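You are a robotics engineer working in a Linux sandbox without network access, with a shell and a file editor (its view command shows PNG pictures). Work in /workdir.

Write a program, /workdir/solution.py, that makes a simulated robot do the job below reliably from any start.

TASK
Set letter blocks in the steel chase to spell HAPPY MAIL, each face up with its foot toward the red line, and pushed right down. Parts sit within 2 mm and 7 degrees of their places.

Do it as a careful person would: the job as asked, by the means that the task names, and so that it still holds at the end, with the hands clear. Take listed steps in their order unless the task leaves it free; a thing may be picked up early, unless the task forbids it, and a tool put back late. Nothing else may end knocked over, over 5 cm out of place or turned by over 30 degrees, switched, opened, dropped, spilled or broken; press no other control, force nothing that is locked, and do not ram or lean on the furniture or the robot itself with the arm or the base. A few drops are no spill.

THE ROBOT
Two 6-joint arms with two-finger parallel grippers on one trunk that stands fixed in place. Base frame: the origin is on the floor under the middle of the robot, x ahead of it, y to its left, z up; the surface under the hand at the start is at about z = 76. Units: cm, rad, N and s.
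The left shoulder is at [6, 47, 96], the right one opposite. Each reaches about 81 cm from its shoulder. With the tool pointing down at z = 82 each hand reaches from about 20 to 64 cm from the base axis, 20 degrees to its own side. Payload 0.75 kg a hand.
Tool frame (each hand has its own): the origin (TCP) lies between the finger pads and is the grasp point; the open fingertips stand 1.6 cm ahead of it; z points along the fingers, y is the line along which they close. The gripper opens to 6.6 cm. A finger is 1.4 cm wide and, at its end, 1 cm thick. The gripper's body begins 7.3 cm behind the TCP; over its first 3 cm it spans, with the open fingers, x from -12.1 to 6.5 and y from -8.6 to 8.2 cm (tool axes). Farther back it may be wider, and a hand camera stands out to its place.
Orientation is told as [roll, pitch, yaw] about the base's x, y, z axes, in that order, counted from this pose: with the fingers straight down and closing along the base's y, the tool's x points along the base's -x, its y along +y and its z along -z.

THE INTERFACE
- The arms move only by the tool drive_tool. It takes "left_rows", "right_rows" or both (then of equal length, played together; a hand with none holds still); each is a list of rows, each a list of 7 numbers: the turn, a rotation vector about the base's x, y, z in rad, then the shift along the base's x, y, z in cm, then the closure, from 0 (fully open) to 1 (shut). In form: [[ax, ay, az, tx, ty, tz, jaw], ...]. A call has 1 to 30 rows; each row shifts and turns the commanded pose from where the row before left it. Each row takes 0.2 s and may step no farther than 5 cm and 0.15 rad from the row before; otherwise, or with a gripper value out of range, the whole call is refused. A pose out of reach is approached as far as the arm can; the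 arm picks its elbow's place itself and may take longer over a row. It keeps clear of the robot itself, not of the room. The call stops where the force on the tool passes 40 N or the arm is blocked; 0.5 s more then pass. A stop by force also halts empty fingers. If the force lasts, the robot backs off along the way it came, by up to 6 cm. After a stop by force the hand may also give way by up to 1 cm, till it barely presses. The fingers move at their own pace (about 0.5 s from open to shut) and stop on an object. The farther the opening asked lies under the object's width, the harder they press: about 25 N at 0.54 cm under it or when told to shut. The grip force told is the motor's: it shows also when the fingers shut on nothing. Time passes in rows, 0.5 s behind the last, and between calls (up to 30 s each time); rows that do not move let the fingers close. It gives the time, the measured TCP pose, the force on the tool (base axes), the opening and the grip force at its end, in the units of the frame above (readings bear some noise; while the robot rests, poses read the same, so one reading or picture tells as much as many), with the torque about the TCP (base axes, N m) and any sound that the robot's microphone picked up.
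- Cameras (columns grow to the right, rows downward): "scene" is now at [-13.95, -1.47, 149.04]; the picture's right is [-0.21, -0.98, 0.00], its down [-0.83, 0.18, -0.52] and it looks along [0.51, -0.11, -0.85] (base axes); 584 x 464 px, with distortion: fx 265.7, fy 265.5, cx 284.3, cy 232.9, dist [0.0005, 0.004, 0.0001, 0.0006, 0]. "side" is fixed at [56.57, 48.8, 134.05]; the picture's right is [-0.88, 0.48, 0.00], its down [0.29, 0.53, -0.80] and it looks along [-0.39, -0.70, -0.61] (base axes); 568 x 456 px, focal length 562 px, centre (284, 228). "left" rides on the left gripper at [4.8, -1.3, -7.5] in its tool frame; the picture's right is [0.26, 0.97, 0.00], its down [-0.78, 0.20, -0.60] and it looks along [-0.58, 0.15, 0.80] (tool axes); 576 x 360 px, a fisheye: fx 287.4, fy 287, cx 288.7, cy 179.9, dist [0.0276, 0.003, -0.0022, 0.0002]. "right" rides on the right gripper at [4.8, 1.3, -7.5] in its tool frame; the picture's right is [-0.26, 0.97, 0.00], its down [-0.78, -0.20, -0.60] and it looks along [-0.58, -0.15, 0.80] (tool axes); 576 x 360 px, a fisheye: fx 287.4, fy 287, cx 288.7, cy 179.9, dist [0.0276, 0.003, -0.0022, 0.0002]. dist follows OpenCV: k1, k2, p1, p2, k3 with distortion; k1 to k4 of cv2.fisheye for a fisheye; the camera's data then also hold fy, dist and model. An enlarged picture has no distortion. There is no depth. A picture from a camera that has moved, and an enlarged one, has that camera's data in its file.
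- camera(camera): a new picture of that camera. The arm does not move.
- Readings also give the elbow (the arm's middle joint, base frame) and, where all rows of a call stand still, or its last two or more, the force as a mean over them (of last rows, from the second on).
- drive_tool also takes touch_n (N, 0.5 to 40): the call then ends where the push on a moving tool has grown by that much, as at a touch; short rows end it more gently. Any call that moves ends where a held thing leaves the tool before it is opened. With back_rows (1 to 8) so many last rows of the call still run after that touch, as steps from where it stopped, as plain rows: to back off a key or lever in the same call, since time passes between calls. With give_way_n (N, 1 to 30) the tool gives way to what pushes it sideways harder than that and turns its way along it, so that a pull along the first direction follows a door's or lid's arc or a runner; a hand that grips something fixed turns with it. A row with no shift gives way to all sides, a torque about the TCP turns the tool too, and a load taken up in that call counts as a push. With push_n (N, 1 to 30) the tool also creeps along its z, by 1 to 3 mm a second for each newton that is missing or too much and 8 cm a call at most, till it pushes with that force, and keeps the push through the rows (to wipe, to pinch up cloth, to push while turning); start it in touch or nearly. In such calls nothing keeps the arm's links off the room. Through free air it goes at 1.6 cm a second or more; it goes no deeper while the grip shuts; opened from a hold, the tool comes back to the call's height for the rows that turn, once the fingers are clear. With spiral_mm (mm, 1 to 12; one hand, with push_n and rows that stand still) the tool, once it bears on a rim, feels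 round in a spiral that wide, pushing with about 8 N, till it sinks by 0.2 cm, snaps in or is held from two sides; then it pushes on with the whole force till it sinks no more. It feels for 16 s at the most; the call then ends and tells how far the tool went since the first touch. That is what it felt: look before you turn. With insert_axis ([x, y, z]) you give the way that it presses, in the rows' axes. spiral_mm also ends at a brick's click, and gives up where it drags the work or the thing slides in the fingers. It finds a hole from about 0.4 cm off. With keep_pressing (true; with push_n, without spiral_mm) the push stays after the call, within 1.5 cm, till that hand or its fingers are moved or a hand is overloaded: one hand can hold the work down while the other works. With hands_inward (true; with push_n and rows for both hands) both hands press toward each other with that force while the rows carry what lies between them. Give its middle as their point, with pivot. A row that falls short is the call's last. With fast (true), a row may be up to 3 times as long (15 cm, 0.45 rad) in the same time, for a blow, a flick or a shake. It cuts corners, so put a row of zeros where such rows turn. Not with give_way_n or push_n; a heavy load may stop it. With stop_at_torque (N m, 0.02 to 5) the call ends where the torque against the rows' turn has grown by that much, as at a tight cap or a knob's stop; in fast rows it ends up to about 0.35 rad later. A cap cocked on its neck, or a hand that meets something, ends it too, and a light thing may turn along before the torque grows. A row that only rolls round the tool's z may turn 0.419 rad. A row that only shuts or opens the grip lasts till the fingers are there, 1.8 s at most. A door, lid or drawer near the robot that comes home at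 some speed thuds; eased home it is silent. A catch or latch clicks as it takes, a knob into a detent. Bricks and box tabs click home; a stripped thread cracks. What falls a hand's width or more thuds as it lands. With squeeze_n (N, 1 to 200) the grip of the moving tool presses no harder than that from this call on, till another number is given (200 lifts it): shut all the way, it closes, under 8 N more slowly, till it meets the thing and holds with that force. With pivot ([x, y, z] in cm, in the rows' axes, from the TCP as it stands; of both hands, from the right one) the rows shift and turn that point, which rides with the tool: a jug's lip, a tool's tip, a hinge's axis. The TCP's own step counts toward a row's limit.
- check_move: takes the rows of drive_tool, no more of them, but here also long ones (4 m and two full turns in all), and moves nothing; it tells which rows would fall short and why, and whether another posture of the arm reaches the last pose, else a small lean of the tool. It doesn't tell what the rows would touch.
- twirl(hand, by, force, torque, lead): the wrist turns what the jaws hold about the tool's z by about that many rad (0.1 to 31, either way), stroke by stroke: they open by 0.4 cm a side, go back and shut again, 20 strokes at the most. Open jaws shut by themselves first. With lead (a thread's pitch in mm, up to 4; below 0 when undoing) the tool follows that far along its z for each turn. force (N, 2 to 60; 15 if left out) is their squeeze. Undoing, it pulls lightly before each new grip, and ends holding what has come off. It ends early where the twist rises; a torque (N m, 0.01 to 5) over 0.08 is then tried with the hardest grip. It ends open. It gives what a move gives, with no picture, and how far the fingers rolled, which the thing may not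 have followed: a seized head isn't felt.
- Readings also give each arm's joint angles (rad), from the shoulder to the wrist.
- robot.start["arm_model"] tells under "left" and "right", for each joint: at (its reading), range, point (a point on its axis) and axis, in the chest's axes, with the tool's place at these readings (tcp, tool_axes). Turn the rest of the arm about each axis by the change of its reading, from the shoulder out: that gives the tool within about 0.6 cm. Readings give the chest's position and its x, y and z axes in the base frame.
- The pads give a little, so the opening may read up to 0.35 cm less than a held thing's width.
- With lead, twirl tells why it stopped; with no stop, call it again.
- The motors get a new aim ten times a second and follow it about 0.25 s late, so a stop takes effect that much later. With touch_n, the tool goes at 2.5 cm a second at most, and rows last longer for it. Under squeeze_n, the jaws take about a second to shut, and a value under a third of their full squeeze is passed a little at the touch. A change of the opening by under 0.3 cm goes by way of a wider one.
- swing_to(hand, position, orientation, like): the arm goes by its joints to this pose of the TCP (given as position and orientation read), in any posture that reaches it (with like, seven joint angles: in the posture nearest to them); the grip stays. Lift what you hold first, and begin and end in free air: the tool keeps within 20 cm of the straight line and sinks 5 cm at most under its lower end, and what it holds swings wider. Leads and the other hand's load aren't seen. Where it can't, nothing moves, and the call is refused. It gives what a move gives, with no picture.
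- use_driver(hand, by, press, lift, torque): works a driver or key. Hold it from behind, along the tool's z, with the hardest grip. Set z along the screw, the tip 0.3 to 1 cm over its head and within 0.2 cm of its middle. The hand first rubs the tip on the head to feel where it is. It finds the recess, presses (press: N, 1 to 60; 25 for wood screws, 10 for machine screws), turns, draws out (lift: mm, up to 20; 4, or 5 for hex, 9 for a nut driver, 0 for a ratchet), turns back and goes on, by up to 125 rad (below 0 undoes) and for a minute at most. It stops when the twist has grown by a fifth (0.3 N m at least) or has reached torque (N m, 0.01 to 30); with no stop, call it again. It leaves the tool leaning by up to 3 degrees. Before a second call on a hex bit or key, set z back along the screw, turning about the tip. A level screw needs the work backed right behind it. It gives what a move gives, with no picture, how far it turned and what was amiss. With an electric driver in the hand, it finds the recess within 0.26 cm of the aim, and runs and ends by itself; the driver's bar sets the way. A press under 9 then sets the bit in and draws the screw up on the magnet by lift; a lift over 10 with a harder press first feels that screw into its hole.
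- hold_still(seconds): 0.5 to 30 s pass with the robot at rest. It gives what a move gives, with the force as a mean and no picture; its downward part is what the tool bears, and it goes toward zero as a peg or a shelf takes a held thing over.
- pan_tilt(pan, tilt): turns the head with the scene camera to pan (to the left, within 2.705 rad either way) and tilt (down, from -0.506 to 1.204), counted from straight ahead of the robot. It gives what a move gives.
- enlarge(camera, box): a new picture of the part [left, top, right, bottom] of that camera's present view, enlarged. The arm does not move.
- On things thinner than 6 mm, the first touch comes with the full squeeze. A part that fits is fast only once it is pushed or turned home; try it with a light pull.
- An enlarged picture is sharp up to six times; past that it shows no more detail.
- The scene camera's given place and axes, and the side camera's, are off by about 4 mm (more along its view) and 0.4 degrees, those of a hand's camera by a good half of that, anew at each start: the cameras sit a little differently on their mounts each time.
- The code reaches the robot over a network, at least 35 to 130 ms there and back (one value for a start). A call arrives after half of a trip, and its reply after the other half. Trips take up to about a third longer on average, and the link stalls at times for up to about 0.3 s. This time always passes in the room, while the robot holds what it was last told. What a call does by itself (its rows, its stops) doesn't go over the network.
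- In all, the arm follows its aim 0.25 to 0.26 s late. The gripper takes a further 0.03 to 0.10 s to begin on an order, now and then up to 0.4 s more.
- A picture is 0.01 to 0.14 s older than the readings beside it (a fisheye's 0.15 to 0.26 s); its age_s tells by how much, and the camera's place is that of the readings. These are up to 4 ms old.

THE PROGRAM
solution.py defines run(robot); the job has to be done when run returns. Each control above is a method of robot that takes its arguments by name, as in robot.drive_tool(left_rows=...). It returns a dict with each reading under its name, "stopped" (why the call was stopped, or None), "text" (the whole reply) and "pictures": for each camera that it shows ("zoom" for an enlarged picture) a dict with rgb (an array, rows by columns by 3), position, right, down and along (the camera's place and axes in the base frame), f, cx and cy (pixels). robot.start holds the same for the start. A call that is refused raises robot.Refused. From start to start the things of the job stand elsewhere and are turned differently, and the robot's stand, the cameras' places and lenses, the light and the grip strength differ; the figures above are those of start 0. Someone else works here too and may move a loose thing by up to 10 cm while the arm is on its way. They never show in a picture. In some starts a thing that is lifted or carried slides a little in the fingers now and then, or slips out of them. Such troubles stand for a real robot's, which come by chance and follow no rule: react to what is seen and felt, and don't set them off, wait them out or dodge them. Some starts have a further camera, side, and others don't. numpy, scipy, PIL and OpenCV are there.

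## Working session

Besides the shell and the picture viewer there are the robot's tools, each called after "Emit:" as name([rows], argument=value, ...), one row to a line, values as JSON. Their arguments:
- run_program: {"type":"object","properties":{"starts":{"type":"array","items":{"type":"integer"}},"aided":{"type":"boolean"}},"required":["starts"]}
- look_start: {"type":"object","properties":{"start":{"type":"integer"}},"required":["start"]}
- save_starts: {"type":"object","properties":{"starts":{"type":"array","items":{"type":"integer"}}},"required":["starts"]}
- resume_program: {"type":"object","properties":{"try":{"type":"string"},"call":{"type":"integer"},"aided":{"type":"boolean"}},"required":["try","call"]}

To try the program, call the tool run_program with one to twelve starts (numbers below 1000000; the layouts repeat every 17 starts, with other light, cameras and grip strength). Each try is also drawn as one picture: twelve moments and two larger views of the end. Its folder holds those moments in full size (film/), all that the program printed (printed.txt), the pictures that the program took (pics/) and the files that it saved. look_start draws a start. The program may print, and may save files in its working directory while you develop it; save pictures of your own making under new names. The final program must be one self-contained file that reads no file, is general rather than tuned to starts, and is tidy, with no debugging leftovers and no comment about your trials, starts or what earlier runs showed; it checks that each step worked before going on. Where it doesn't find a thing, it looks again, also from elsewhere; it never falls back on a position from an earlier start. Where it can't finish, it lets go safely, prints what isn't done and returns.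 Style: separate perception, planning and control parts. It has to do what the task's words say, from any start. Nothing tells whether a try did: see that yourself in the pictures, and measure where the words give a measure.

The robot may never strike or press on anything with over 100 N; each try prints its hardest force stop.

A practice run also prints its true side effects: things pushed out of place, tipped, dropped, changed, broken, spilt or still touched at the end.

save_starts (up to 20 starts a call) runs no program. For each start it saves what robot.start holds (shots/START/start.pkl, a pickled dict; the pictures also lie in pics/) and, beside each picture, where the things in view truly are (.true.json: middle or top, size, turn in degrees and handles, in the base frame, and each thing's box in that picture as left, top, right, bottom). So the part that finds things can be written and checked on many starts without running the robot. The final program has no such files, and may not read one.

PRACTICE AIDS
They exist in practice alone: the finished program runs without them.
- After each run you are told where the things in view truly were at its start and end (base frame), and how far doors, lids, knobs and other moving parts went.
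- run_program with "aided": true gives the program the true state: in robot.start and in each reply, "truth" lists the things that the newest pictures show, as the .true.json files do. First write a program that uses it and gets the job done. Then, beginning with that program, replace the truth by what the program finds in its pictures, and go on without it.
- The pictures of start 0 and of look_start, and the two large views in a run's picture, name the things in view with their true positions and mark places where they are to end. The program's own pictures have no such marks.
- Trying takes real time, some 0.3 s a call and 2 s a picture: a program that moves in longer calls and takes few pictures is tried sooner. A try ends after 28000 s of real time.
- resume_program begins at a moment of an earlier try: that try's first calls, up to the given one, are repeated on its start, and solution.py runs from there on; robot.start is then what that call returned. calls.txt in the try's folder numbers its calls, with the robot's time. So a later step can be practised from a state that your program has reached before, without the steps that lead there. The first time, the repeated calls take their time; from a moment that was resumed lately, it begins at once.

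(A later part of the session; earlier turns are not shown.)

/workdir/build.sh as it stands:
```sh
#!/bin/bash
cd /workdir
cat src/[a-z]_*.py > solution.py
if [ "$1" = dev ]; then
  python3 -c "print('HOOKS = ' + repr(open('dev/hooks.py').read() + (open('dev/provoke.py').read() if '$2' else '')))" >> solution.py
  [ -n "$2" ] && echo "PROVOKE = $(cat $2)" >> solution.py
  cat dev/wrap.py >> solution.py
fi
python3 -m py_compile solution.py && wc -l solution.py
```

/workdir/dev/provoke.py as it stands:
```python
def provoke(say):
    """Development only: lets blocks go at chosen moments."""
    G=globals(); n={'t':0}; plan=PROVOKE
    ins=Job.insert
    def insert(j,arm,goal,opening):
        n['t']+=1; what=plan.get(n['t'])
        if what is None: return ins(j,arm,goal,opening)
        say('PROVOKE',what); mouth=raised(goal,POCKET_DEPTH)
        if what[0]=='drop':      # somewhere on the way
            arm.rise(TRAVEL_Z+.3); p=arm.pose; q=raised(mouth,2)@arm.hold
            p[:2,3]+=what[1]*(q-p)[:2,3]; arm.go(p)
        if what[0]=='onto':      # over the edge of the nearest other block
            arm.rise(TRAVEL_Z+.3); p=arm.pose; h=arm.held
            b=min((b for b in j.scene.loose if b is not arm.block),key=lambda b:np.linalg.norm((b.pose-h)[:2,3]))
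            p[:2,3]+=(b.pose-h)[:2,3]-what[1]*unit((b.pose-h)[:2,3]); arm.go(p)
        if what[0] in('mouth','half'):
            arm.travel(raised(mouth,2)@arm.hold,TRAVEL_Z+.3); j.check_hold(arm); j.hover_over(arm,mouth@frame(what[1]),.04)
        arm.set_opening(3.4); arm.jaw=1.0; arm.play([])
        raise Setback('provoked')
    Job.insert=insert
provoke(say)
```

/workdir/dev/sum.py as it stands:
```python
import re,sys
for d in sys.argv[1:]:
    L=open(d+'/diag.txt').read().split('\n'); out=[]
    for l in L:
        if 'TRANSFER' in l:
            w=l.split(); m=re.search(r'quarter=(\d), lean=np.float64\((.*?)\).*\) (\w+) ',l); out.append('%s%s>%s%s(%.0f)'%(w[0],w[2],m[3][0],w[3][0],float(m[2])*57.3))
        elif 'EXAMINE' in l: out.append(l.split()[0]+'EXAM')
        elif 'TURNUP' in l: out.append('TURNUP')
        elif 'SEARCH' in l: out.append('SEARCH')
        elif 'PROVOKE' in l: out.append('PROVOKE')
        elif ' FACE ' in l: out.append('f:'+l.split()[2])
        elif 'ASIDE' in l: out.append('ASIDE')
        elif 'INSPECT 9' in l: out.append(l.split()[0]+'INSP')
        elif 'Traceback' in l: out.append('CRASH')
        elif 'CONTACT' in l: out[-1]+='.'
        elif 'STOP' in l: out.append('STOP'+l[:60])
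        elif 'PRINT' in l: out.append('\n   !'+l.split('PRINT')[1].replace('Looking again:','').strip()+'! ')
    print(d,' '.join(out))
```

```bash
cd /workdir; while pgrep -f k3.py >/dev/null; do sleep 5; done; cut -c1-200 /tmp/k3_0.txt /tmp/k3_1.txt | head -20; ./build.sh dev; cp -r src keep/src032
```

```text
n 81 wrong 0 refused 0 t 4.6
true [1.755 1.762 1.765 1.783 1.784 1.792] alias [1.539 1.54  1.545 1.649 1.665 1.666] margin [0.169 0.176 0.177 0.283 0.289 0.292]
n 81 wrong 0 refused 0 t 4.6
true [1.73  1.732 1.733 1.796 1.801 1.803] alias [1.537 1.538 1.542 1.572 1.581 1.582] margin [0.294 0.3   0.304 0.317 0.32  0.332]
1957 solution.py
```

Emit:
run_program(starts=[323,324,325,326,327,328,329,330,331,332,333,334])

```text
start 323: the program ran to its end; ended at 657 s after 447 calls; force stops 0; side effects: none; picture: runs/032_start323/film.png
truly, at the start (base frame, cm): letter h block middle [44.0, -6.0, 77.6], turned -94.0 degrees; letter a block middle [39.0, -17.0, 77.6], turned 175.0 degrees; letter p block middle [38.5, -0.6, 77.6], turned -1.0 degrees; letter p block middle [43.9, -15.4, 77.6], turned -89.0 degrees; letter y block middle [36.6, -6.6, 77.6], turned -162.0 degrees; letter m block middle [32.5, -35.7, 77.2], turned -93.0 degrees; letter a block middle [44.5, 11.0, 77.6], turned -151.0 degrees; letter i block middle [43.7, 4.8, 77.6], turned -88.0 degrees; letter l block middle [38.1, 9.9, 77.6], turned -81.0 degrees; letter e block middle [38.8, -11.4, 77.6], turned -76.0 degrees; steel chase middle [29.2, -9.0, 76.7], turned -90.0 degrees; letter r block middle [44.2, -11.5, 77.6], turned -99.0 degrees; letter t block middle [44.5, -22.1, 77.6], turned -79.0 degrees; type tray middle [41.3, -6.1, 76.5], turned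 -88.0 degrees; letter o block middle [38.3, 4.6, 77.6], turned -93.0 degrees; letter s block middle [43.9, -0.7, 77.6], turned -99.0 degrees
truly, at the end (base frame, cm): letter h block middle [29.8, 2.0, 77.7], turned -90.0 degrees; letter a block middle [29.8, -15.1, 77.7], turned -90.0 degrees; letter p block middle [29.8, -5.3, 77.7], turned -90.0 degrees; letter p block middle [29.8, -2.9, 77.7], turned -90.0 degrees; letter y block middle [29.8, -7.7, 77.7], turned -90.0 degrees; letter m block middle [29.8, -12.7, 77.7], turned -90.0 degrees; letter a block middle [29.8, -0.5, 77.7], turned -90.0 degrees; letter i block middle [29.8, -17.6, 77.7], turned -90.0 degrees; letter l block middle [29.8, -20.0, 77.7], turned -90.0 degrees; letter t block middle [44.5, -22.1, 77.6], turned -79.0 degrees; black card strip middle [57.3, -37.5, 76.0]; patterned paper strip middle [59.8, -45.2, 76.1]; card scrap middle [54.5, -23.5, 76.0], turned -76.0 degrees; letter e block middle [38.8, -11.4, 77.6], turned -76.0 degrees; letter r block middle [44.2, -11.5, 77.6], turned -99.0 degrees; steel chase middle [29.2, -9.0, 76.7], turned -90.0 degrees
Looking again: I is not where it was
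Looking again: I is not where it was
HAPPY MAIL is set.

start 324: the program ran to its end; ended at 660 s after 447 calls; force stops 0; side effects: none; picture: runs/032_start324/film.png
truly, at the start (base frame, cm): letter h block middle [49.3, -4.0, 77.6], turned -95.0 degrees; letter a block middle [43.9, -14.9, 77.6], turned 174.0 degrees; letter p block middle [43.9, 1.6, 77.6], turned -3.0 degrees; letter p block middle [49.3, -14.9, 77.6], turned 99.0 degrees; letter y block middle [43.9, -4.0, 77.6], turned -101.0 degrees; letter m block middle [30.9, -21.4, 77.2], turned -29.0 degrees; letter a block middle [51.5, 14.7, 77.6], turned -72.0 degrees; letter i block middle [49.3, 6.8, 77.6], turned -90.0 degrees; letter l block middle [43.9, 12.1, 77.6], turned -83.0 degrees; letter e block middle [43.9, -9.2, 77.6], turned -78.0 degrees; letter t block middle [49.3, -20.1, 77.6], turned -81.0 degrees; letter r block middle [49.3, -9.6, 77.6], turned -100.0 degrees; steel chase middle [34.2, -4.0, 76.7], turned -90.0 degrees; type tray middle [46.6, -4.0, 76.5], turned -90.0 degrees; letter o block middle [43.9, 6.8, 77.6], turned -95.0 degrees; letter s block middle [49.3, 1.3, 77.6], turned -101.0 degrees
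truly, at the end (base frame, cm): letter h block middle [34.8, 7.0, 77.7], turned -90.0 degrees; letter a block middle [34.8, -10.1, 77.7], turned -90.0 degrees; letter p block middle [34.8, 2.1, 77.7], turned -90.0 degrees; letter p block middle [34.8, -0.3, 77.7], turned -90.0 degrees; letter y block middle [34.8, -2.8, 77.7], turned -90.0 degrees; letter m block middle [34.8, -7.7, 77.7], turned -90.0 degrees; letter a block middle [34.8, 4.5, 77.7], turned -90.0 degrees; letter i block middle [34.8, -12.6, 77.7], turned -90.0 degrees; letter l block middle [34.8, -15.0, 77.7], turned -90.0 degrees; letter t block middle [49.3, -20.1, 77.6], turned -81.0 degrees; black card strip middle [62.3, -32.5, 76.0]; patterned paper strip middle [64.8, -40.2, 76.1]
HAPPY MAIL is set.

start 325: the program ran to its end; ended at 685 s after 446 calls; force stops 0; side effects: none; picture: runs/032_start325/film.png
truly, at the start (base frame, cm): letter h block middle [49.3, -4.0, 77.6], turned -95.0 degrees; letter a block middle [43.9, -14.9, 77.6], turned 174.0 degrees; letter p block middle [43.3, 0.2, 77.6], turned 12.0 degrees; letter p block middle [49.3, -14.9, 77.6], turned 99.0 degrees; letter y block middle [43.9, -4.0, 77.6], turned -101.0 degrees; letter m block middle [32.0, -23.7, 77.2], turned -22.0 degrees; letter a block middle [48.1, 13.7, 77.6], turned 38.0 degrees; letter i block middle [51.2, 7.0, 77.6], turned -114.0 degrees; letter l block middle [41.8, 14.7, 77.6], turned -9.0 degrees; steel chase middle [34.2, -4.0, 76.7], turned -90.0 degrees; letter e block middle [43.9, -9.2, 77.6], turned -78.0 degrees; letter o block middle [43.9, 6.8, 77.6], turned -95.0 degrees; type tray middle [46.6, -4.0, 76.5], turned -90.0 degrees; letter r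 block middle [49.3, -9.6, 77.6], turned -100.0 degrees; letter s block middle [49.3, 1.3, 77.6], turned -101.0 degrees; letter t block middle [49.3, -20.1, 77.6], turned -81.0 degrees
truly, at the end (base frame, cm): letter h block middle [34.8, 7.0, 77.7], turned -90.0 degrees; letter a block middle [34.8, -10.1, 77.7], turned -90.0 degrees; letter p block middle [34.8, -0.3, 77.7], turned -90.0 degrees; letter p block middle [34.8, 2.2, 77.7], turned -90.0 degrees; letter y block middle [34.8, -2.7, 77.7], turned -90.0 degrees; letter m block middle [34.8, -7.6, 77.7], turned -90.0 degrees; letter a block middle [34.8, 4.6, 77.7], turned -90.0 degrees; letter i block middle [34.8, -12.5, 77.7], turned -90.0 degrees; letter l block middle [34.8, -15.0, 77.7], turned -90.0 degrees; letter t block middle [49.3, -20.1, 77.6], turned -81.0 degrees; black card strip middle [62.3, -32.5, 76.0]; patterned paper strip middle [64.8, -40.2, 76.1]
HAPPY MAIL is set.

start 326: the program ran to its end; ended at 608 s after 410 calls; force stops 0; side effects: none; picture: runs/032_start326/film.png
truly, at the start (base frame, cm): letter h block middle [49.3, -4.0, 77.6], turned -95.0 degrees; letter a block middle [42.9, -17.9, 77.6], turned 132.0 degrees; letter p block middle [43.9, 1.6, 77.6], turned -3.0 degrees; letter p block middle [48.4, -15.0, 77.6], turned -37.0 degrees; letter y block middle [43.9, -4.0, 77.6], turned -101.0 degrees; letter m block middle [31.5, -23.1, 77.2], turned -128.0 degrees; letter a block middle [49.3, 12.0, 77.6], turned -82.0 degrees; letter i block middle [48.3, 7.9, 77.6], turned -136.0 degrees; letter l block middle [43.9, 12.1, 77.6], turned -83.0 degrees; steel chase middle [34.2, -4.0, 76.7], turned -90.0 degrees; letter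 e block middle [43.9, -9.2, 77.6], turned -78.0 degrees; letter r block middle [49.3, -9.6, 77.6], turned -100.0 degrees; letter o block middle [43.9, 6.8, 77.6], turned -95.0 degrees; letter t block middle [49.3, -20.1, 77.6], turned -81.0 degrees; type tray middle [46.6, -4.0, 76.5], turned -90.0 degrees; letter s block middle [49.3, 1.3, 77.6], turned -101.0 degrees
truly, at the end (base frame, cm): letter h block middle [34.8, 7.0, 77.7], turned -90.0 degrees; letter a block middle [34.8, -10.1, 77.7], turned -90.0 degrees; letter p block middle [34.8, 2.1, 77.7], turned -90.0 degrees; letter p block middle [34.8, -0.3, 77.7], turned -90.0 degrees; letter y block middle [34.8, -2.7, 77.7], turned -90.0 degrees; letter m block middle [34.8, -7.7, 77.7], turned -90.0 degrees; letter a block middle [34.8, 4.5, 77.7], turned -90.0 degrees; letter i block middle [34.8, -12.6, 77.7], turned -90.0 degrees; letter l block middle [34.8, -15.0, 77.7], turned -90.0 degrees; letter t block middle [49.3, -20.1, 77.6], turned -81.0 degrees; black card strip middle [62.3, -32.5, 76.0]; patterned paper strip middle [64.8, -40.2, 76.1]
HAPPY MAIL is set.

start 327: the program ran to its end; ended at 667 s after 458 calls; force stops 0; side effects: none; picture: runs/032_start327/film.png
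truly, at the start (base frame, cm): letter h block middle [42.8, -9.5, 77.6], turned 45.0 degrees; letter a block middle [38.9, -19.9, 77.6], turned 174.0 degrees; letter p block middle [38.9, -3.4, 77.6], turned -3.0 degrees; letter p block middle [44.3, -19.9, 77.6], turned 99.0 degrees; letter y block middle [38.9, -9.0, 77.6], turned -101.0 degrees; letter m block middle [30.7, -36.9, 77.2], turned -158.0 degrees; letter a block middle [42.6, 8.8, 77.6], turned 145.0 degrees; letter i block middle [43.7, 0.6, 77.6], turned -24.0 degrees; letter l block middle [37.2, 9.6, 77.6], turned -13.0 degrees; letter o block middle [38.9, 1.8, 77.6], turned -95.0 degrees; steel chase middle [29.2, -9.0, 76.7], turned -90.0 degrees; letter s block middle [44.3, -3.7, 77.6], turned -101.0 degrees; letter e block middle [38.9, -14.2, 77.6], turned -78.0 degrees; type tray middle [41.6, -9.0, 76.5], turned -90.0 degrees; gift tag middle [55.0, 8.0, 76.0], turned 12.0 degrees; letter r block middle [44.3, -14.6, 77.6], turned -100.0 degrees
truly, at the end (base frame, cm): letter h block middle [29.8, 2.0, 77.7], turned -90.0 degrees; letter a block middle [29.8, -15.1, 77.7], turned -90.0 degrees; letter p block middle [29.8, -2.8, 77.7], turned -90.0 degrees; letter p block middle [29.8, -5.4, 77.7], turned -90.0 degrees; letter y block middle [29.8, -7.8, 77.7], turned -90.0 degrees; letter m block middle [29.8, -12.7, 77.7], turned -90.0 degrees; letter a block middle [29.8, -0.5, 77.7], turned -90.0 degrees; letter i block middle [29.8, -17.6, 77.7], turned -90.0 degrees; letter l block middle [29.8, -20.0, 77.7], turned -90.0 degrees; letter t block middle [44.3, -25.1, 77.6], turned -81.0 degrees; black card strip middle [57.3, -37.5, 76.0]; patterned paper strip middle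 [59.8, -45.2, 76.1]; letter e block middle [38.9, -14.2, 77.6], turned -78.0 degrees; card scrap middle [54.5, -23.5, 76.0], turned -76.0 degrees; letter r block middle [44.3, -14.6, 77.6], turned -100.0 degrees; letter scale tare button middle [65.4, 52.5, 77.9], slid to -0.0 (shut 0.0, open 0.2)
truly, parts that move: letter scale tare button slides from 0 (shut) to 2 (open) mm: -0 at the start, -0 to -0 on the way, -0 at the end
HAPPY MAIL is set.

start 328: the program ran to its end; ended at 705 s after 486 calls; force stops 0; side effects: none; picture: runs/032_start328/film.png
truly, at the start (base frame, cm): letter h block middle [48.1, 3.6, 77.6], turned -10.0 degrees; letter a block middle [43.7, -6.9, 77.6], turned 175.0 degrees; letter p block middle [43.4, 9.6, 77.6], turned -2.0 degrees; letter p block middle [49.1, -6.8, 77.6], turned 100.0 degrees; letter y block middle [43.5, 4.0, 77.6], turned -100.0 degrees; letter m block middle [42.4, -13.6, 77.6], turned 54.0 degrees; letter a block middle [47.5, 22.5, 77.6], turned -117.0 degrees; letter i block middle [48.6, 14.9, 77.6], turned -89.0 degrees; letter l block middle [43.1, 20.1, 77.6], turned -81.0 degrees; steel chase middle [34.2, 1.0, 76.7], turned -90.0 degrees; letter e block middle [43.6, -1.2, 77.6], turned -77.0 degrees; letter r block middle [49.0, -1.4, 77.6], turned -99.0 degrees; letter t block middle [49.2, -12.0, 77.6], turned -79.0 degrees; type tray middle [46.2, 4.0, 76.5], turned -89.0 degrees; letter o block middle [43.2, 14.8, 77.6], turned -94.0 degrees; letter s block middle [48.8, 9.4, 77.6], turned -99.0 degrees
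truly, at the end (base frame, cm): letter h block middle [34.8, 12.0, 77.7], turned -90.0 degrees; letter a block middle [34.8, -5.1, 77.7], turned -90.0 degrees; letter p block middle [34.8, 7.1, 77.7], turned -90.0 degrees; letter p block middle [34.8, 4.6, 77.7], turned -90.0 degrees; letter y block middle [34.8, 2.2, 77.7], turned -90.0 degrees; letter m block middle [34.8, -2.6, 77.7], turned -90.0 degrees; letter a block middle [34.8, 9.5, 77.7], turned -90.0 degrees; letter i block middle [34.8, -7.6, 77.7], turned -90.0 degrees; letter l block middle [34.8, -10.0, 77.7], turned -90.0 degrees; letter o block middle [43.2, 14.8, 77.6], turned -94.0 degrees; patterned paper strip middle [64.9, -35.2, 76.1]; black card strip middle [62.3, -27.5, 76.0]
HAPPY MAIL is set.

start 329: the program ran to its end; ended at 734 s after 499 calls; force stops 0; side effects: none; picture: runs/032_start329/film.png
truly, at the start (base frame, cm): letter h block middle [43.5, -10.7, 77.6], turned 31.0 degrees; letter a block middle [39.1, -19.8, 77.6], turned 174.0 degrees; letter p block middle [39.0, -1.9, 77.6], turned -3.0 degrees; letter p block middle [44.5, -19.8, 77.6], turned 99.0 degrees; letter y block middle [39.1, -8.9, 77.6], turned -101.0 degrees; letter m block middle [33.7, -31.8, 77.2], turned 98.0 degrees; letter a block middle [46.8, 5.2, 77.6], turned 170.0 degrees; letter i block middle [47.1, 1.5, 77.6], turned -180.0 degrees; letter l block middle [39.1, 9.6, 77.6], turned -131.0 degrees; letter o block middle [39.1, 1.9, 77.6], turned -95.0 degrees; letter s block middle [44.5, -3.6, 77.6], turned -100.0 degrees; steel chase middle [29.2, -9.0, 76.7], turned -90.0 degrees; type tray middle [41.8, -8.9, 76.5], turned -90.0 degrees; gift tag middle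 [55.0, 8.0, 76.0], turned 12.0 degrees; letter e block middle [39.1, -14.1, 77.6], turned -78.0 degrees; gift tag middle [54.0, 0.0, 76.0], turned -5.0 degrees
truly, at the end (base frame, cm): letter h block middle [29.8, 2.0, 77.7], turned -90.0 degrees; letter a block middle [29.8, -15.1, 77.7], turned -90.0 degrees; letter p block middle [29.8, -2.9, 77.7], turned -90.0 degrees; letter p block middle [29.8, -5.4, 77.7], turned -90.0 degrees; letter y block middle [29.8, -7.7, 77.7], turned -90.0 degrees; letter m block middle [29.8, -12.7, 77.7], turned -90.0 degrees; letter a block middle [29.8, -0.4, 77.7], turned -90.0 degrees; letter i block middle [29.8, -17.5, 77.7], turned -90.0 degrees; letter l block middle [29.8, -20.0, 77.7], turned -90.0 degrees; letter t block middle [44.5, -25.0, 77.6], turned -80.0 degrees; black card strip middle [57.3, -37.5, 76.0]; patterned paper strip middle [59.8, -45.2, 76.1]; letter e block middle [39.1, -14.1, 77.6], turned -78.0 degrees; card scrap middle [54.5, -23.5, 76.0], turned -76.0 degrees; letter r block middle [44.5, -14.5, 77.6], turned -100.0 degrees; steel chase middle [29.2, -9.0, 76.7], turned -90.0 degrees
truly, parts that move: letter scale tare button slides from 0 (shut) to 2 (open) mm: -0 at the start, -0 to -0 on the way, -0 at the end
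HAPPY MAIL is set.

start 330: the program ran to its end; ended at 710 s after 476 calls; force stops 0; side effects: none; picture: runs/032_start330/film.png
truly, at the start (base frame, cm): letter h block middle [49.3, -4.0, 77.6], turned -95.0 degrees; letter a block middle [43.9, -14.9, 77.6], turned 174.0 degrees; letter p block middle [42.1, 0.1, 77.6], turned -148.0 degrees; letter p block middle [49.3, -14.9, 77.6], turned 99.0 degrees; letter y block middle [45.4, -4.9, 77.6], turned 91.0 degrees; letter m block middle [33.7, -21.9, 77.2], turned -68.0 degrees; letter a block middle [51.3, 14.3, 77.6], turned -62.0 degrees; letter i block middle [49.3, 6.8, 77.6], turned -90.0 degrees; letter l block middle [43.3, 13.5, 77.6], turned 39.0 degrees; letter e block middle [43.9, -9.2, 77.6], turned -78.0 degrees; letter r block middle [49.3, -9.6, 77.6], turned -100.0 degrees; letter t block middle [49.3, -20.1, 77.6], turned -81.0 degrees; steel chase middle [34.2, -4.0, 76.7], turned -90.0 degrees; type tray middle [46.6, -4.0, 76.5], turned -90.0 degrees; letter s block middle [49.3, 1.3, 77.6], turned -101.0 degrees; letter o block middle [43.9, 6.8, 77.6], turned -95.0 degrees
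truly, at the end (base frame, cm): letter h block middle [34.8, 7.1, 77.7], turned -90.0 degrees; letter a block middle [34.8, -10.1, 77.7], turned -90.0 degrees; letter p block middle [34.8, -0.3, 77.7], turned -90.0 degrees; letter p block middle [34.8, 2.1, 77.7], turned -90.0 degrees; letter y block middle [34.8, -2.8, 77.7], turned -90.0 degrees; letter m block middle [34.8, -7.6, 77.7], turned -90.0 degrees; letter a block middle [34.8, 4.5, 77.7], turned -90.0 degrees; letter i block middle [34.8, -12.5, 77.7], turned -90.0 degrees; letter l block middle [34.8, -15.0, 77.7], turned -90.0 degrees; letter t block middle [49.3, -20.1, 77.6], turned -81.0 degrees; black card strip middle [62.3, -32.5, 76.0]; patterned paper strip middle [64.8, -40.2, 76.1]
HAPPY MAIL is set.

start 331: the program ran to its end; ended at 626 s after 411 calls; force stops 0; side effects: none; picture: runs/032_start331/film.png
truly, at the start (base frame, cm): letter h block middle [44.3, 1.0, 77.6], turned -95.0 degrees; letter a block middle [38.9, -9.9, 77.6], turned 174.0 degrees; letter p block middle [37.0, 6.6, 77.6], turned 82.0 degrees; letter p block middle [44.3, -9.9, 77.6], turned 99.0 degrees; letter y block middle [37.9, 2.0, 77.6], turned 78.0 degrees; letter m block middle [29.5, -27.8, 77.2], turned 106.0 degrees; letter a block middle [45.5, 15.0, 77.6], turned -106.0 degrees; letter i block middle [44.4, 10.2, 77.6], turned -27.0 degrees; letter l block middle [37.6, 18.5, 77.6], turned -126.0 degrees; steel chase middle [29.2, 1.0, 76.7], turned -90.0 degrees; letter e block middle [38.9, -4.2, 77.6], turned -78.0 degrees; letter r block middle [44.3, -4.6, 77.6], turned -100.0 degrees; type tray middle [41.6, 1.0, 76.5], turned -90.0 degrees; letter o block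 middle [38.9, 11.8, 77.6], turned -95.0 degrees; letter s block middle [44.3, 6.3, 77.6], turned -101.0 degrees; letter t block middle [44.3, -15.1, 77.6], turned -81.0 degrees
truly, at the end (base frame, cm): letter h block middle [29.8, 12.0, 77.7], turned -90.0 degrees; letter a block middle [29.8, -5.1, 77.7], turned -90.0 degrees; letter p block middle [29.8, 7.1, 77.7], turned -90.0 degrees; letter p block middle [29.8, 4.7, 77.7], turned -90.0 degrees; letter y block middle [29.8, 2.2, 77.7], turned -90.0 degrees; letter m block middle [29.8, -2.7, 77.7], turned -90.0 degrees; letter a block middle [29.8, 9.5, 77.7], turned -90.0 degrees; letter i block middle [29.8, -7.6, 77.7], turned -90.0 degrees; letter l block middle [29.8, -10.1, 77.7], turned -90.0 degrees; patterned paper strip middle [59.9, -35.2, 76.1]; black card strip middle [57.3, -27.5, 76.0]; letter t block middle [44.3, -15.1, 77.6], turned -81.0 degrees; letter o block middle [38.9, 11.8, 77.6], turned -95.0 degrees; gift tag middle [55.0, 18.0, 76.0], turned 12.0 degrees
HAPPY MAIL is set.

start 332: the program ran to its end; ended at 643 s after 424 calls; force stops 0; side effects: none; picture: runs/032_start332/film.png
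truly, at the start (base frame, cm): letter h block middle [48.7, -3.7, 77.6], turned -96.0 degrees; letter a block middle [42.0, -15.2, 77.6], turned 59.0 degrees; letter p block middle [43.3, 1.9, 77.6], turned -3.0 degrees; letter p block middle [48.7, -14.6, 77.6], turned 99.0 degrees; letter y block middle [43.3, -3.7, 77.6], turned -101.0 degrees; letter m block middle [42.1, -21.2, 77.6], turned 45.0 degrees; letter a block middle [49.4, 14.3, 77.6], turned 137.0 degrees; letter i block middle [47.2, 7.9, 77.6], turned -157.0 degrees; letter l block middle [45.2, 14.8, 77.6], turned -156.0 degrees; letter e block middle [43.3, -8.9, 77.6], turned -78.0 degrees; letter r block middle [48.7, -9.3, 77.6], turned -100.0 degrees; steel chase middle [34.2, -4.0, 76.7], turned -90.0 degrees; letter t block middle [48.7, -19.8, 77.6], turned -81.0 degrees; type tray middle [46.0, -3.7, 76.5], turned -90.0 degrees; letter s block middle [48.7, 1.6, 77.6], turned -101.0 degrees; letter o block middle [43.3, 7.1, 77.6], turned -95.0 degrees
truly, at the end (base frame, cm): letter h block middle [34.8, 7.0, 77.7], turned -90.0 degrees; letter a block middle [34.8, -10.1, 77.7], turned -90.0 degrees; letter p block middle [34.8, 2.1, 77.7], turned -90.0 degrees; letter p block middle [34.8, -0.3, 77.7], turned -90.0 degrees; letter y block middle [34.8, -2.7, 77.7], turned -90.0 degrees; letter m block middle [34.8, -7.6, 77.7], turned -90.0 degrees; letter a block middle [34.8, 4.5, 77.7], turned -90.0 degrees; letter i block middle [34.8, -12.5, 77.7], turned -90.0 degrees; letter l block middle [34.8, -15.0, 77.7], turned -90.0 degrees; letter t block middle [48.7, -19.8, 77.6], turned -81.0 degrees; black card strip middle [62.3, -32.5, 76.0]; patterned paper strip middle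 [64.9, -40.2, 76.1]
HAPPY MAIL is set.

start 333: the program ran to its end; ended at 707 s after 448 calls; force stops 0; side effects: none; picture: runs/032_start333/film.png
truly, at the start (base frame, cm): letter h block middle [49.3, -4.0, 77.6], turned -95.0 degrees; letter a block middle [41.7, -16.0, 77.6], turned -21.0 degrees; letter p block middle [43.9, 1.6, 77.6], turned -3.0 degrees; letter p block middle [49.3, -14.9, 77.6], turned 99.0 degrees; letter y block middle [44.3, -2.3, 77.6], turned 74.0 degrees; letter m block middle [36.5, -22.0, 77.2], turned 96.0 degrees; letter a block middle [47.5, 10.3, 77.6], turned -18.0 degrees; letter i block middle [49.3, 6.8, 77.6], turned -90.0 degrees; letter l block middle [42.4, 12.6, 77.6], turned 155.0 degrees; steel chase middle [34.2, -4.0, 76.7], turned -90.0 degrees; letter e block middle [43.9, -9.2, 77.6], turned -78.0 degrees; letter r block middle [49.3, -9.6, 77.6], turned -100.0 degrees; type tray middle [46.6, -4.0, 76.5], turned -90.0 degrees; letter t block middle [49.3, -20.1, 77.6], turned -81.0 degrees; letter o block middle [43.9, 6.8, 77.6], turned -95.0 degrees; letter s block middle [49.3, 1.3, 77.6], turned -101.0 degrees
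truly, at the end (base frame, cm): letter h block middle [34.8, 7.0, 77.7], turned -90.0 degrees; letter a block middle [34.8, -10.1, 77.7], turned -91.0 degrees; letter p block middle [34.8, 2.1, 77.7], turned -90.0 degrees; letter p block middle [34.8, -0.3, 77.7], turned -90.0 degrees; letter y block middle [34.8, -2.8, 77.7], turned -90.0 degrees; letter m block middle [34.8, -7.6, 77.7], turned -90.0 degrees; letter a block middle [34.8, 4.5, 77.7], turned -90.0 degrees; letter i block middle [34.8, -12.6, 77.7], turned -90.0 degrees; letter l block middle [34.8, -15.0, 77.7], turned -90.0 degrees; letter t block middle [49.3, -20.1, 77.6], turned -81.0 degrees; black card strip middle [62.3, -32.5, 76.0]; patterned paper strip middle [64.8, -40.2, 76.1]
Looking again: Y is not where it was
HAPPY MAIL is set.

start 334: the program ran to its end; ended at 613 s after 414 calls; force stops 0; side effects: none; picture: runs/032_start334/film.png
truly, at the start (base frame, cm): letter h block middle [44.0, 0.5, 77.6], turned -96.0 degrees; letter a block middle [38.5, -10.3, 77.6], turned 173.0 degrees; letter p block middle [38.7, 6.1, 77.6], turned -3.0 degrees; letter p block middle [43.9, -10.3, 77.6], turned 98.0 degrees; letter y block middle [39.8, 1.7, 77.6], turned -73.0 degrees; letter m block middle [31.1, -22.5, 77.2], turned 127.0 degrees; letter a block middle [44.1, 16.6, 77.6], turned -82.0 degrees; letter i block middle [45.0, 11.7, 77.6], turned 84.0 degrees; letter l block middle [37.1, 15.9, 77.6], turned 122.0 degrees; letter o block middle [38.7, 11.4, 77.6], turned -96.0 degrees; letter e block middle [38.6, -4.7, 77.6], turned -78.0 degrees; steel chase middle [29.2, 1.0, 76.7], turned -90.0 degrees; letter s block middle [44.0, 5.9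, 77.6], turned -101.0 degrees; letter r block middle [44.0, -5.0, 77.6], turned -101.0 degrees; letter t block middle [43.9, -15.6, 77.6], turned -81.0 degrees; gift tag middle [55.0, 18.0, 76.0], turned 12.0 degrees
truly, at the end (base frame, cm): letter h block middle [29.8, 12.0, 77.7], turned -90.0 degrees; letter a block middle [29.8, -5.1, 77.7], turned -90.0 degrees; letter p block middle [29.8, 7.1, 77.7], turned -90.0 degrees; letter p block middle [29.8, 4.7, 77.7], turned -90.0 degrees; letter y block middle [29.8, 2.2, 77.7], turned -90.0 degrees; letter m block middle [29.8, -2.7, 77.7], turned -90.0 degrees; letter a block middle [29.8, 9.5, 77.7], turned -90.0 degrees; letter i block middle [29.8, -7.6, 77.7], turned -90.0 degrees; letter l block middle [29.8, -10.1, 77.7], turned -90.0 degrees; patterned paper strip middle [59.9, -35.2, 76.1]; letter t block middle [43.9, -15.6, 77.6], turned -81.0 degrees; black card strip middle [57.3, -27.5, 76.0]; letter o block middle [38.7, 11.4, 77.6], turned -96.0 degrees; gift tag middle [55.0, 18.0, 76.0], turned 12.0 degrees
HAPPY MAIL is set.
```

```bash
cd /workdir; ls runs/032_start323 | head -20; cat dev/hooks.py | head -120; python3 dev/sum.py 032 2>&1 | cut -c1-220 | head -40
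```

```text
calls.txt
diag.txt
film
film.png
log.pkl
pics
printed.txt
solution.py
def install(say):
    import sys
    G=globals(); G['sys']=sys; G['print']=(lambda p:lambda *a,**k:(p(*a,**k),k or say('PRINT',*a)))(print)
    def hook(cls,name,after=None,before=None):
        f=getattr(cls,name) if cls else G[name]
        def g(*a,**k):
            b=before(*a,**k) if before else None
            r=f(*a,**k)
            if after: after(r,b,*a,**k)
            return r
        if cls: setattr(cls,name,g)
        else: G[name]=g
    mm=lambda s:np.r_[s[:3]*10,np.degrees(s[3:])]
    last={}
    hook(None,'search',lambda r,b,*a,**k:last.update(match=r[1]))
    def fitted(r,b,view,shape,prior,spread,*a):
        n=[k for k,v in LETTERS.items() if np.array_equal(v.outline,getattr(shape,'outline',0))] or [type(shape).__name__[:5]]
        say('   fit',n[0],'match %.2f sup %.2f'%(last['match'],r.support),'d',mm(step_to(prior,r.pose)),'sd',mm(np.sqrt(np.diag(spread))))
        if 'FITS' in G:
            import copy; v=copy.copy(view); v.clear=view.clear.astype(np.uint8); v.rgb=last.setdefault(id(view),(view.rgb.astype(np.uint8),view))[0]; view.tag=v.tag=getattr(view,'tag',len(FITS)); last.pop(id(view)); FITS.append((v,shape,prior,r))
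    hook(None,'fit',fitted)
    hook(Job,'carry_out',before=lambda j,t:say('TRANSFER',t.block.letter.replace(BLANK,'?'),t.side,t.grip,t.slot,'%.1f'%t.cost,t.block.pose[:3,3]))
    hook(Job,'survey',lambda r,b,j:say('SURVEY chase',j.scene.chase[:3,3],'placed',{s:b.letter for s,b in j.scene.placed.items()},'loose',''.join(b.letter.replace(BLANK,'?') for b in j.scene.loose)))
    hook(Job,'calibrate',lambda r,b,j,a:say('CALIB',a,j.eyes[a].errors*np.r_[[57.3]*6,1e3,1e3,[1]*6,[57.3]*3]))
    hook(None,'single_out_chase',lambda r,b,v,p,*a:say('BEARINGS',r and '%.2f'%r.score,r and mm(step_to(p,r.pose))))
    hook(HandEye,'faces_foot',lambda r,b,*a:say('  foot as believed',r))
    hook(HandEye,'measure_hold',lambda r,b,e,v,l,h:r is not None and say('  hold change',mm(step_to(inverse(h),inverse(r)))))
    hook(HandEye,'sight',lambda r,b,e,v,s,p,*a:r is not None and s is not CHASE and say('  block moved',mm(step_to(p,r))))
    def went(r,b,a,pose,*x,**k):
        n=a.pose; say('    go',a.side[0],pose[:3,3],'off mm',(n-pose)[:3,3]*10,'deg',np.degrees(turn_of(n@inverse(pose))),'' if k.get('free',True) else 'CONTACT')
    hook(Arm,'go',went)
    hook(Arm,'settle',lambda r,b,a,p,*x,**k:say('  settled',(a.pose-p)[:3,3]*10))
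    def checked(r,b,j,a):
        h=inverse(j.scene.chase)@a.held; c=carry(h,-BLOCK_HEIGHT*Z); say('  HELD',a.block.letter,"foot mm",np.array([(c[0]%PITCH-PITCH/2),c[1]-POCKET_Y,c[2]])*10,'tilt %.1f'%np.degrees(tilt(h)),'depth %.2f'%-carry(a.hold,FINGERTIP)[2])
    hook(Job,'check_hold',checked)
    hook(Job,'survey',before=lambda *a:say('survey...'))
    hook(Job,'set_aside',before=lambda j,a:say('ASIDE',a.block.letter))
    hook(Job,'inspect',before=lambda j,s:say('INSPECT',s))
    hook(Job,'check_seat',lambda r,b,j,a,s:say('  SEAT',s,a.side[0],mm(step_to(j.scene.chase@seat(s),b.pose))),lambda j,a,s:j.scene.placed[s])
    hook(HandEye,'read_face',lambda r,b,e,v,p,l:say('  FACE',r and r.letter,'at',p[:3,3],p[:3,2]))
    hook(Plan,'find_blanks',lambda r,b,p,*a:say('  BLANKS',[(x[:2,3],int(np.degrees(heading(x)))) for x in r]))
    hook(Scene,'add_neighbours',lambda r,b,*a:r and say('PRINT NEWCOMER',[(x.letter,x.pose[:3,3]) for x in r]))
    hook(Job,'disturbed',lambda r,b,j,a,k:r and say('PRINT DISTURBED',k.letter))
    hook(Job,'turn_up',before=lambda j,b:say('TURNUP',b.pose[:3,3]))
    hook(Job,'find_face',before=lambda j,b:say('EXAMINE',b.pose[:3,3]))
    hook(Job,'search',before=lambda j:say('SEARCH',j.scene.lost_letters))
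    hook(Arm,'set_opening',lambda r,b,a,o:say('  opening',o,a.opening))
install(say)
Traceback (most recent call last):
  File "/workdir/dev/sum.py", line 3, in <module>
    L=open(d+'/diag.txt').read().split('\n'); out=[]
      ~~~~^^^^^^^^^^^^^^^
FileNotFoundError: [Errno 2] No such file or directory: '032/diag.txt'
```

```bash
cd /workdir; python3 dev/sum.py runs/032_* 2>&1 | cut -c1-260 | head -50; for s in 323 333; do echo == $s; grep -n -E "TRANSFER|SURVEY|PRINT|INSPECT 0|ASIDE|BEARINGS" runs/032_start$s/diag.txt | cut -c1-200 | head -40; done
```

```text
runs/032_start323 [30]H>0r(0).... [54]A>1l(0).... [83]P>2r(0).... [113]P>3r(7).... [139]Y>4r(0).... [169]M>6r(0).... [202]A>7r(0)..... 
   !I is not where it was!  
   !I is not where it was!  [277]I>8r(-22)..... [323]L>Nl(0)... [351]L>9r(0).... [384]INSP 
   !HAPPY MAIL is set.! 
runs/032_start324 [30]H>0r(22).... [61]A>1l(0).... [88]P>2l(7).... [122]P>3r(0).... [152]Y>4r(-7)...... [205]M>6r(0).... [235]A>7r(0).... [266]I>Nl(7).... [291]I>8r(0)..... [328]L>Nl(0)... [357]L>9r(0).... [384]INSP 
   !HAPPY MAIL is set.! 
runs/032_start325 [30]H>0r(22).... [58]A>1l(0).... [91]P>2r(-7).... [127]P>3r(7).... [151]Y>4r(-7)..... [190]M>6r(0)...... [230]A>7r(0).... [262]I>Nl(14).... [287]I>8r(0).... [316]L>Nl(0).... [344]L>9r(0)..... [383]INSP 
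   !HAPPY MAIL is set.! 
runs/032_start326 [30]H>0r(14).... [57]A>1l(0).... [84]P>2l(7).... [116]P>3r(0).... [143]Y>4r(-7).... [170]M>6r(0).... [198]A>7r(0)..... [240]I>Nl(-14)... [259]I>8r(0)..... [295]L>Nl(0).... [320]L>9r(0).... [347]INSP 
   !HAPPY MAIL is set.! 
runs/032_start327 [30]H>0r(0).... [57]A>1l(0)...... [103]P>2r(0).... [132]P>3r(0).... [163]Y>4r(0)..... [204]M>6r(0)...... [250]A>7r(0).... [288]I>Nl(14).... [310]I>8r(0).... [341]L>Nl(0)... [365]L>9r(0).... [395]INSP 
   !HAPPY MAIL is set.! 
runs/032_start328 [33]H>0l(14)....... [88]A>1l(0).... [119]P>2l(0).... [154]P>Nr(7).... [181]P>3l(0).... [212]Y>4l(7)..... [247]M>6r(0).... [277]A>7r(0)..... [320]I>8l(14).... [353]L>Nl(0)... [376]L>9r(0)...... [421]INSP 
   !HAPPY MAIL is set.! 
runs/032_start329 [30]H>0r(7)..... [65]A>1l(-7).... [105]P>2r(0).... [144]P>3r(0).... [171]Y>4r(0)...... [223]M>6r(0).... [255]A>7r(0)..... [302]I>Nl(14).... [330]I>8r(0)..... [369]L>Nl(0)... [395]L>9r(0)..... [436]INSP 
   !HAPPY MAIL is set.! 
runs/032_start330 [30]H>0r(14).... [64]A>1l(0)...... [110]P>2r(-7).... [137]P>3r(-14)........ [203]Y>4r(7).... [235]M>6r(0).... [266]A>7r(0)..... [310]I>Nl(14).... [335]I>8r(0).... [361]L>Nl(0).... [385]L>9r(0).... [413]INSP 
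   !HAPPY MAIL is set.! 
runs/032_start331 [32]H>0l(14) 
   !NEWCOMER [('Y', array([40.64,  2.12, 78.73]))]!  
   !DISTURBED H!  [37]H>0r(22).... [63]A>1l(0)...... [106]P>2l(0)..... [142]P>3r(-7).... [172]Y>Nl(7)... [197]Y>4l(0).... [220]M>6r(0).... [256]A>7r(0).... [287]I>8l(7).... [318]L>9l(14).... [348]INSP 
   !HAPPY MAIL is set.! 
runs/032_start332 [30]H>0r(14).... [56]A>1l(0).... [82]P>2l(7)..... [127]P>3r(0).... [158]Y>4r(-7).... [186]M>6r(0).... [217]A>7r(0).... [254]I>Nl(7).... [281]I>8r(0).... [308]L>Nl(0).... [333]L>9r(0).... [361]INSP 
   !HAPPY MAIL is set.! 
runs/032_start333 [30]H>0r(14).... [57]A>1l(0)..... [95]P>2l(14).... [133]P>3r(0).... [161]Y>4r(7) 
   !Y is not where it was!  [175]Y>4r(0)..... [210]M>6r(0)..... [247]A>7r(0).... [279]I>Nl(14).... [302]I>8r(0).... [328]L>Nl(0)... [354]L>9r(0).... [385]INSP 
   !HAPPY MAIL is set.! 
runs/032_start334 [32]H>0l(14).... [61]A>1l(0)..... [97]P>2l(0).... [133]P>3r(-7).... [167]Y>4l(7).... [197]M>6r(0)..... [239]A>7r(0).... [270]I>8l(7)..... [310]L>9l(14).... [351]INSP 
   !HAPPY MAIL is set.! 
== 323
2:[7] SURVEY chase [29.2  -9.54 77.43] placed {} loose YSAOMPLTEAPHRIII
16:[10] BEARINGS 1.89 [ 3.52  3.09  0.2   1.91 -0.98  1.18]
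37:[21] BEARINGS 1.87 [-10.49  -0.77   0.31   0.67   1.33  -1.5 ]
50:[30] TRANSFER H right Grip(quarter=0, lean=np.float64(0.0), depth=1.05, opening=3.0) 0 0.1 [44.04 -6.56 78.73]
94:[54] TRANSFER A left Grip(quarter=2, lean=np.float64(0.0), depth=1.05, opening=3.0) 1 0.0 [44.44 10.56 78.73]
140:[83] TRANSFER P right Grip(quarter=2, lean=np.float64(0.0), depth=1.05, opening=3.0) 2 0.0 [ 43.92 -16.    78.73]
187:[113] TRANSFER P right Grip(quarter=2, lean=np.float64(0.12217304763960307), depth=1.05, opening=3.0) 3 0.2 [38.4  -1.12 78.73]
232:[139] TRANSFER Y right Grip(quarter=2, lean=np.float64(0.0), depth=1.05, opening=3.0) 4 0.0 [36.6  -7.16 78.73]
281:[169] TRANSFER M right Grip(quarter=0, lean=np.float64(0.0), depth=1.05, opening=3.0) 6 0.0 [ 32.58 -36.49  78.33]
332:[202] TRANSFER A right Grip(quarter=2, lean=np.float64(0.0), depth=1.05, opening=3.0) 7 0.0 [ 38.96 -17.64  78.73]
453:[256] PRINT Looking again: I is not where it was
455:[263] SURVEY chase [29.2  -9.56 77.43] placed {0: 'H', 1: 'A', 2: 'P', 3: 'P', 4: 'Y', 6: 'M', 7: 'A'} loose TOLSERII
500:[267] PRINT Looking again: I is not where it was
502:[274] SURVEY chase [29.2  -9.56 77.43] placed {0: 'H', 1: 'A', 2: 'P', 3: 'P', 4: 'Y', 6: 'M', 7: 'A'} loose TOLSERI
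508:[277] TRANSFER I right Grip(quarter=2, lean=np.float64(-0.3839724354387525), depth=1.05, opening=3.0) 8 3.3 [43.68  4.38 78.73]
583:[323] TRANSFER L left Grip(quarter=0, lean=np.float64(0.0), depth=1.05, opening=3.0) None 3.5 [38.04  9.44 78.73]
620:[351] TRANSFER L right Grip(quarter=2, lean=np.float64(0.0), depth=1.05, opening=3.0) 9 0.0 [27.3   1.46 79.76]
734:[433] INSPECT 0
743:[447] SURVEY chase [29.2  -9.56 77.43] placed {0: 'H', 1: 'A', 2: 'P', 3: 'P', 4: 'Y', 6: 'M', 7: 'A', 8: 'I', 9: 'L'} loose TOSER
744:[447] PRINT HAPPY MAIL is set.
== 333
2:[7] SURVEY chase [34.98 -3.54 77.43] placed {} loose OMLTAYAEPPHSRII
16:[10] BEARINGS 1.83 [ 10.95 -10.75   1.2   -2.12  -2.52   3.69]
37:[21] BEARINGS 1.89 [ -5.44 -10.14  -0.19   1.48   2.87   0.72]
50:[30] TRANSFER H right Grip(quarter=0, lean=np.float64(0.24434609527920614), depth=1.05, opening=3.0) 0 1.3 [50.15 -3.56 78.73]
96:[57] TRANSFER A left Grip(quarter=2, lean=np.float64(0.0), depth=1.05, opening=3.0) 1 0.0 [48.28 10.8  78.73]
159:[95] TRANSFER P left Grip(quarter=2, lean=np.float64(0.24434609527920614), depth=0.7, opening=2.6) 2 2.9 [44.68  2.08 78.73]
212:[133] TRANSFER P right Grip(quarter=2, lean=np.float64(0.0), depth=1.05, opening=3.0) 3 0.0 [ 50.08 -14.36  78.73]
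256:[161] TRANSFER Y right Grip(quarter=2, lean=np.float64(0.12217304763960307), depth=1.05, opening=3.0) 4 0.3 [45.08 -1.8  78.73]
271:[167] PRINT Looking again: Y is not where it was
273:[175] SURVEY chase [34.98 -3.56 77.43] placed {0: 'H', 1: 'A', 2: 'P', 3: 'P'} loose MLTOYAESRII
274:[175] TRANSFER Y right Grip(quarter=2, lean=np.float64(0.0), depth=1.05, opening=3.0) 4 0.2 [45.16 -4.84 78.73]
339:[210] TRANSFER M right Grip(quarter=0, lean=np.float64(0.0), depth=1.05, opening=3.0) 6 0.0 [ 37.25 -21.48  78.33]
405:[247] TRANSFER A right Grip(quarter=2, lean=np.float64(0.0), depth=1.05, opening=3.0) 7 0.0 [ 42.48 -15.48  78.73]
454:[279] TRANSFER I left Grip(quarter=3, lean=np.float64(0.24434609527920614), depth=1.05, opening=3.0) None 4.2 [50.12  7.4  78.73]
486:[302] TRANSFER I right Grip(quarter=2, lean=np.float64(0.0), depth=1.05, opening=3.0) 8 0.0 [33.14 -4.79 79.76]
529:[328] TRANSFER L left Grip(quarter=0, lean=np.float64(0.0), depth=1.05, opening=3.0) None 3.5 [43.16 13.08 78.73]
562:[354] TRANSFER L right Grip(quarter=2, lean=np.float64(0.0), depth=1.05, opening=3.0) 9 0.0 [33.11  0.11 79.76]
673:[434] INSPECT 0
682:[448] SURVEY chase [34.98 -3.56 77.43] placed {0: 'H', 1: 'A', 2: 'P', 3: 'P', 4: 'Y', 6: 'M', 7: 'A', 8: 'I', 9: 'L'} loose OTESRI
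683:[448] PRINT HAPPY MAIL is set.
```

```bash
cd /workdir; sed -n 385,508p runs/032_start323/diag.txt | cut -c1-190 | grep -v "fit I" | head -40; sed -n 385,508p runs/032_start323/diag.txt | grep "fit I" | awk '{print $5,$7}' | sort -r | head -5;  ls runs/032_start323/pics | grep -E "^(00|2[3-7]).*png"
```

```text
[235]     go r [ 29.76 -15.33  80.94] off mm [0.31 1.14 0.31] deg [-0.12 -0.   -0.  ] 
[236]     go r [ 29.76 -15.33  80.94] off mm [ 0.83 -0.26  1.22] deg [-0.12 -0.18 -0.4 ] 
[237]     go r [ 29.76 -15.33  80.94] off mm [-1.78 -1.88 -1.57] deg [-0.06  0.   -0.05] 
[238]     go r [ 29.76 -15.33  80.79] off mm [-1.18 -1.37  0.6 ] deg [-0. -0. -0.] 
[239]     go r [ 29.76 -15.33  80.85] off mm [-0.67 -0.77  0.6 ] deg [-0. -0. -0.] 
[240]     go r [ 29.76 -15.33  80.91] off mm [-0.57 -0.57  0.1 ] deg [-0. -0. -0.] 
[241]     go r [ 29.76 -15.33  80.92] off mm [-0.57 -0.37 -0.  ] deg [-0. -0. -0.] 
[241]   settled [-0.57 -0.37  0.83]
[242]     go r [ 29.76 -15.33  79.78] off mm [0.22 0.32 0.3 ] deg [-0.04 -0.06 -0.13] CONTACT
[243]    fit A match 0.76 sup 0.83 d [ 0.01 -0.01  0.05 -0.05 -0.41  0.11] sd [2.09 0.62 2.   1.43 5.73 1.43]
[243]   hold change [ 0.01 -0.01  0.05 -0.05 -0.41  0.11]
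[243]    fit Chase match 0.80 sup 0.83 d [ 0.5  -0.1  -0.13 -0.12 -0.    0.02] sd [0.44 0.48 0.78 1.47 0.52 0.2 ]
[243]   HELD A foot mm [-0.29 -0.15 -5.01] tilt 0.5 depth 1.07
[244]     go r [ 29.8  -15.29  79.03] off mm [-0.24  0.28  3.73] deg [-0.05 -0.08 -0.02] CONTACT
[245]    fit A match 0.82 sup 0.85 d [-0.01  0.01  0.02 -0.19 -0.09  0.09] sd [2.09 0.62 2.   1.43 5.73 1.43]
[245]   hold change [-0.01  0.01  0.02 -0.19 -0.09  0.09]
[245]    fit Chase match 0.79 sup 0.88 d [ 0.16 -0.08  0.03 -0.16  0.06 -0.04] sd [0.3  0.35 0.72 1.47 0.51 0.18]
[245]   HELD A foot mm [-0.51 -0.24 -9.21] tilt 0.2 depth 1.07
[246]     go r [ 29.78 -15.25  79.41] off mm [-0.18  0.09  0.51] deg [-0.18 -0.06 -0.  ] CONTACT
[247]   opening 3.0 2.97
[248]     go r [ 29.79 -15.19  81.97] off mm [-0.16 -0.1   0.94] deg [-0.19  0.09 -0.09] 
[249]    fit A match 0.96 sup 0.88 d [-1.25  0.38 -0.24  0.48 -0.25 -0.22] sd [1.16 1.16 3.12 3.1  3.1  2.88]
[249]   block moved [-0.93  0.28 -0.22  0.4  -0.23 -0.22]
[249]   SEAT 7 r [-0.93  0.28 -0.22  0.4  -0.23 -0.22]
[253]     go l [20.47 -0.9  83.23] off mm [ 2.56 11.58  5.8 ] deg [ 0.13 -0.07 -2.42] 
[254]     go l [20.47 -0.9  82.92] off mm [ 1.34 11.96  6.83] deg [ 0.24  0.22 -2.53] 
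[255]   opening 6.6 6.51
[256] PRINT Looking again: I is not where it was
[258] survey...
[263] SURVEY chase [29.2  -9.56 77.43] placed {0: 'H', 1: 'A', 2: 'P', 3: 'P', 4: 'Y', 6: 'M', 7: 'A'} loose TOLSERII
[264]     go l [20.51 -0.47 83.23] off mm [11.18 39.03 17.21] deg [ 0.44 -0.02  8.13] 
[265]     go l [20.51 -0.47 82.92] off mm [13.9  46.4  21.06] deg [ 0.86 -0.1   9.  ] 
[266]   opening 6.6 6.57
[267] PRINT Looking again: I is not where it was
[269] survey...
[274] SURVEY chase [29.2  -9.56 77.43] placed {0: 'H', 1: 'A', 2: 'P', 3: 'P', 4: 'Y', 6: 'M', 7: 'A'} loose TOLSERI
[275]     go l [41.57  4.29 83.32] off mm [ 0.59  1.61 -0.95] deg [ 0.16 -0.09  0.07] 
[276]   opening 6.6 6.57
[277]   block moved [-0.22  0.36 -0.03  0.    0.   -0.13]
[277]   foot as believed True
0.97 1.00
0.92 0.84
0.92 0.00
0.90 0.42
0.90 0.42
000_left.png
000_right.png
000_scene.png
000_side.png
004_scene.png
005_zoom.png
006_zoom.png
007_zoom.png
231_zoom.png
236_zoom.png
241_zoom.png
244_zoom.png
253_zoom.png
257_zoom.png
265_zoom.png
267_zoom.png
269_zoom.png
```

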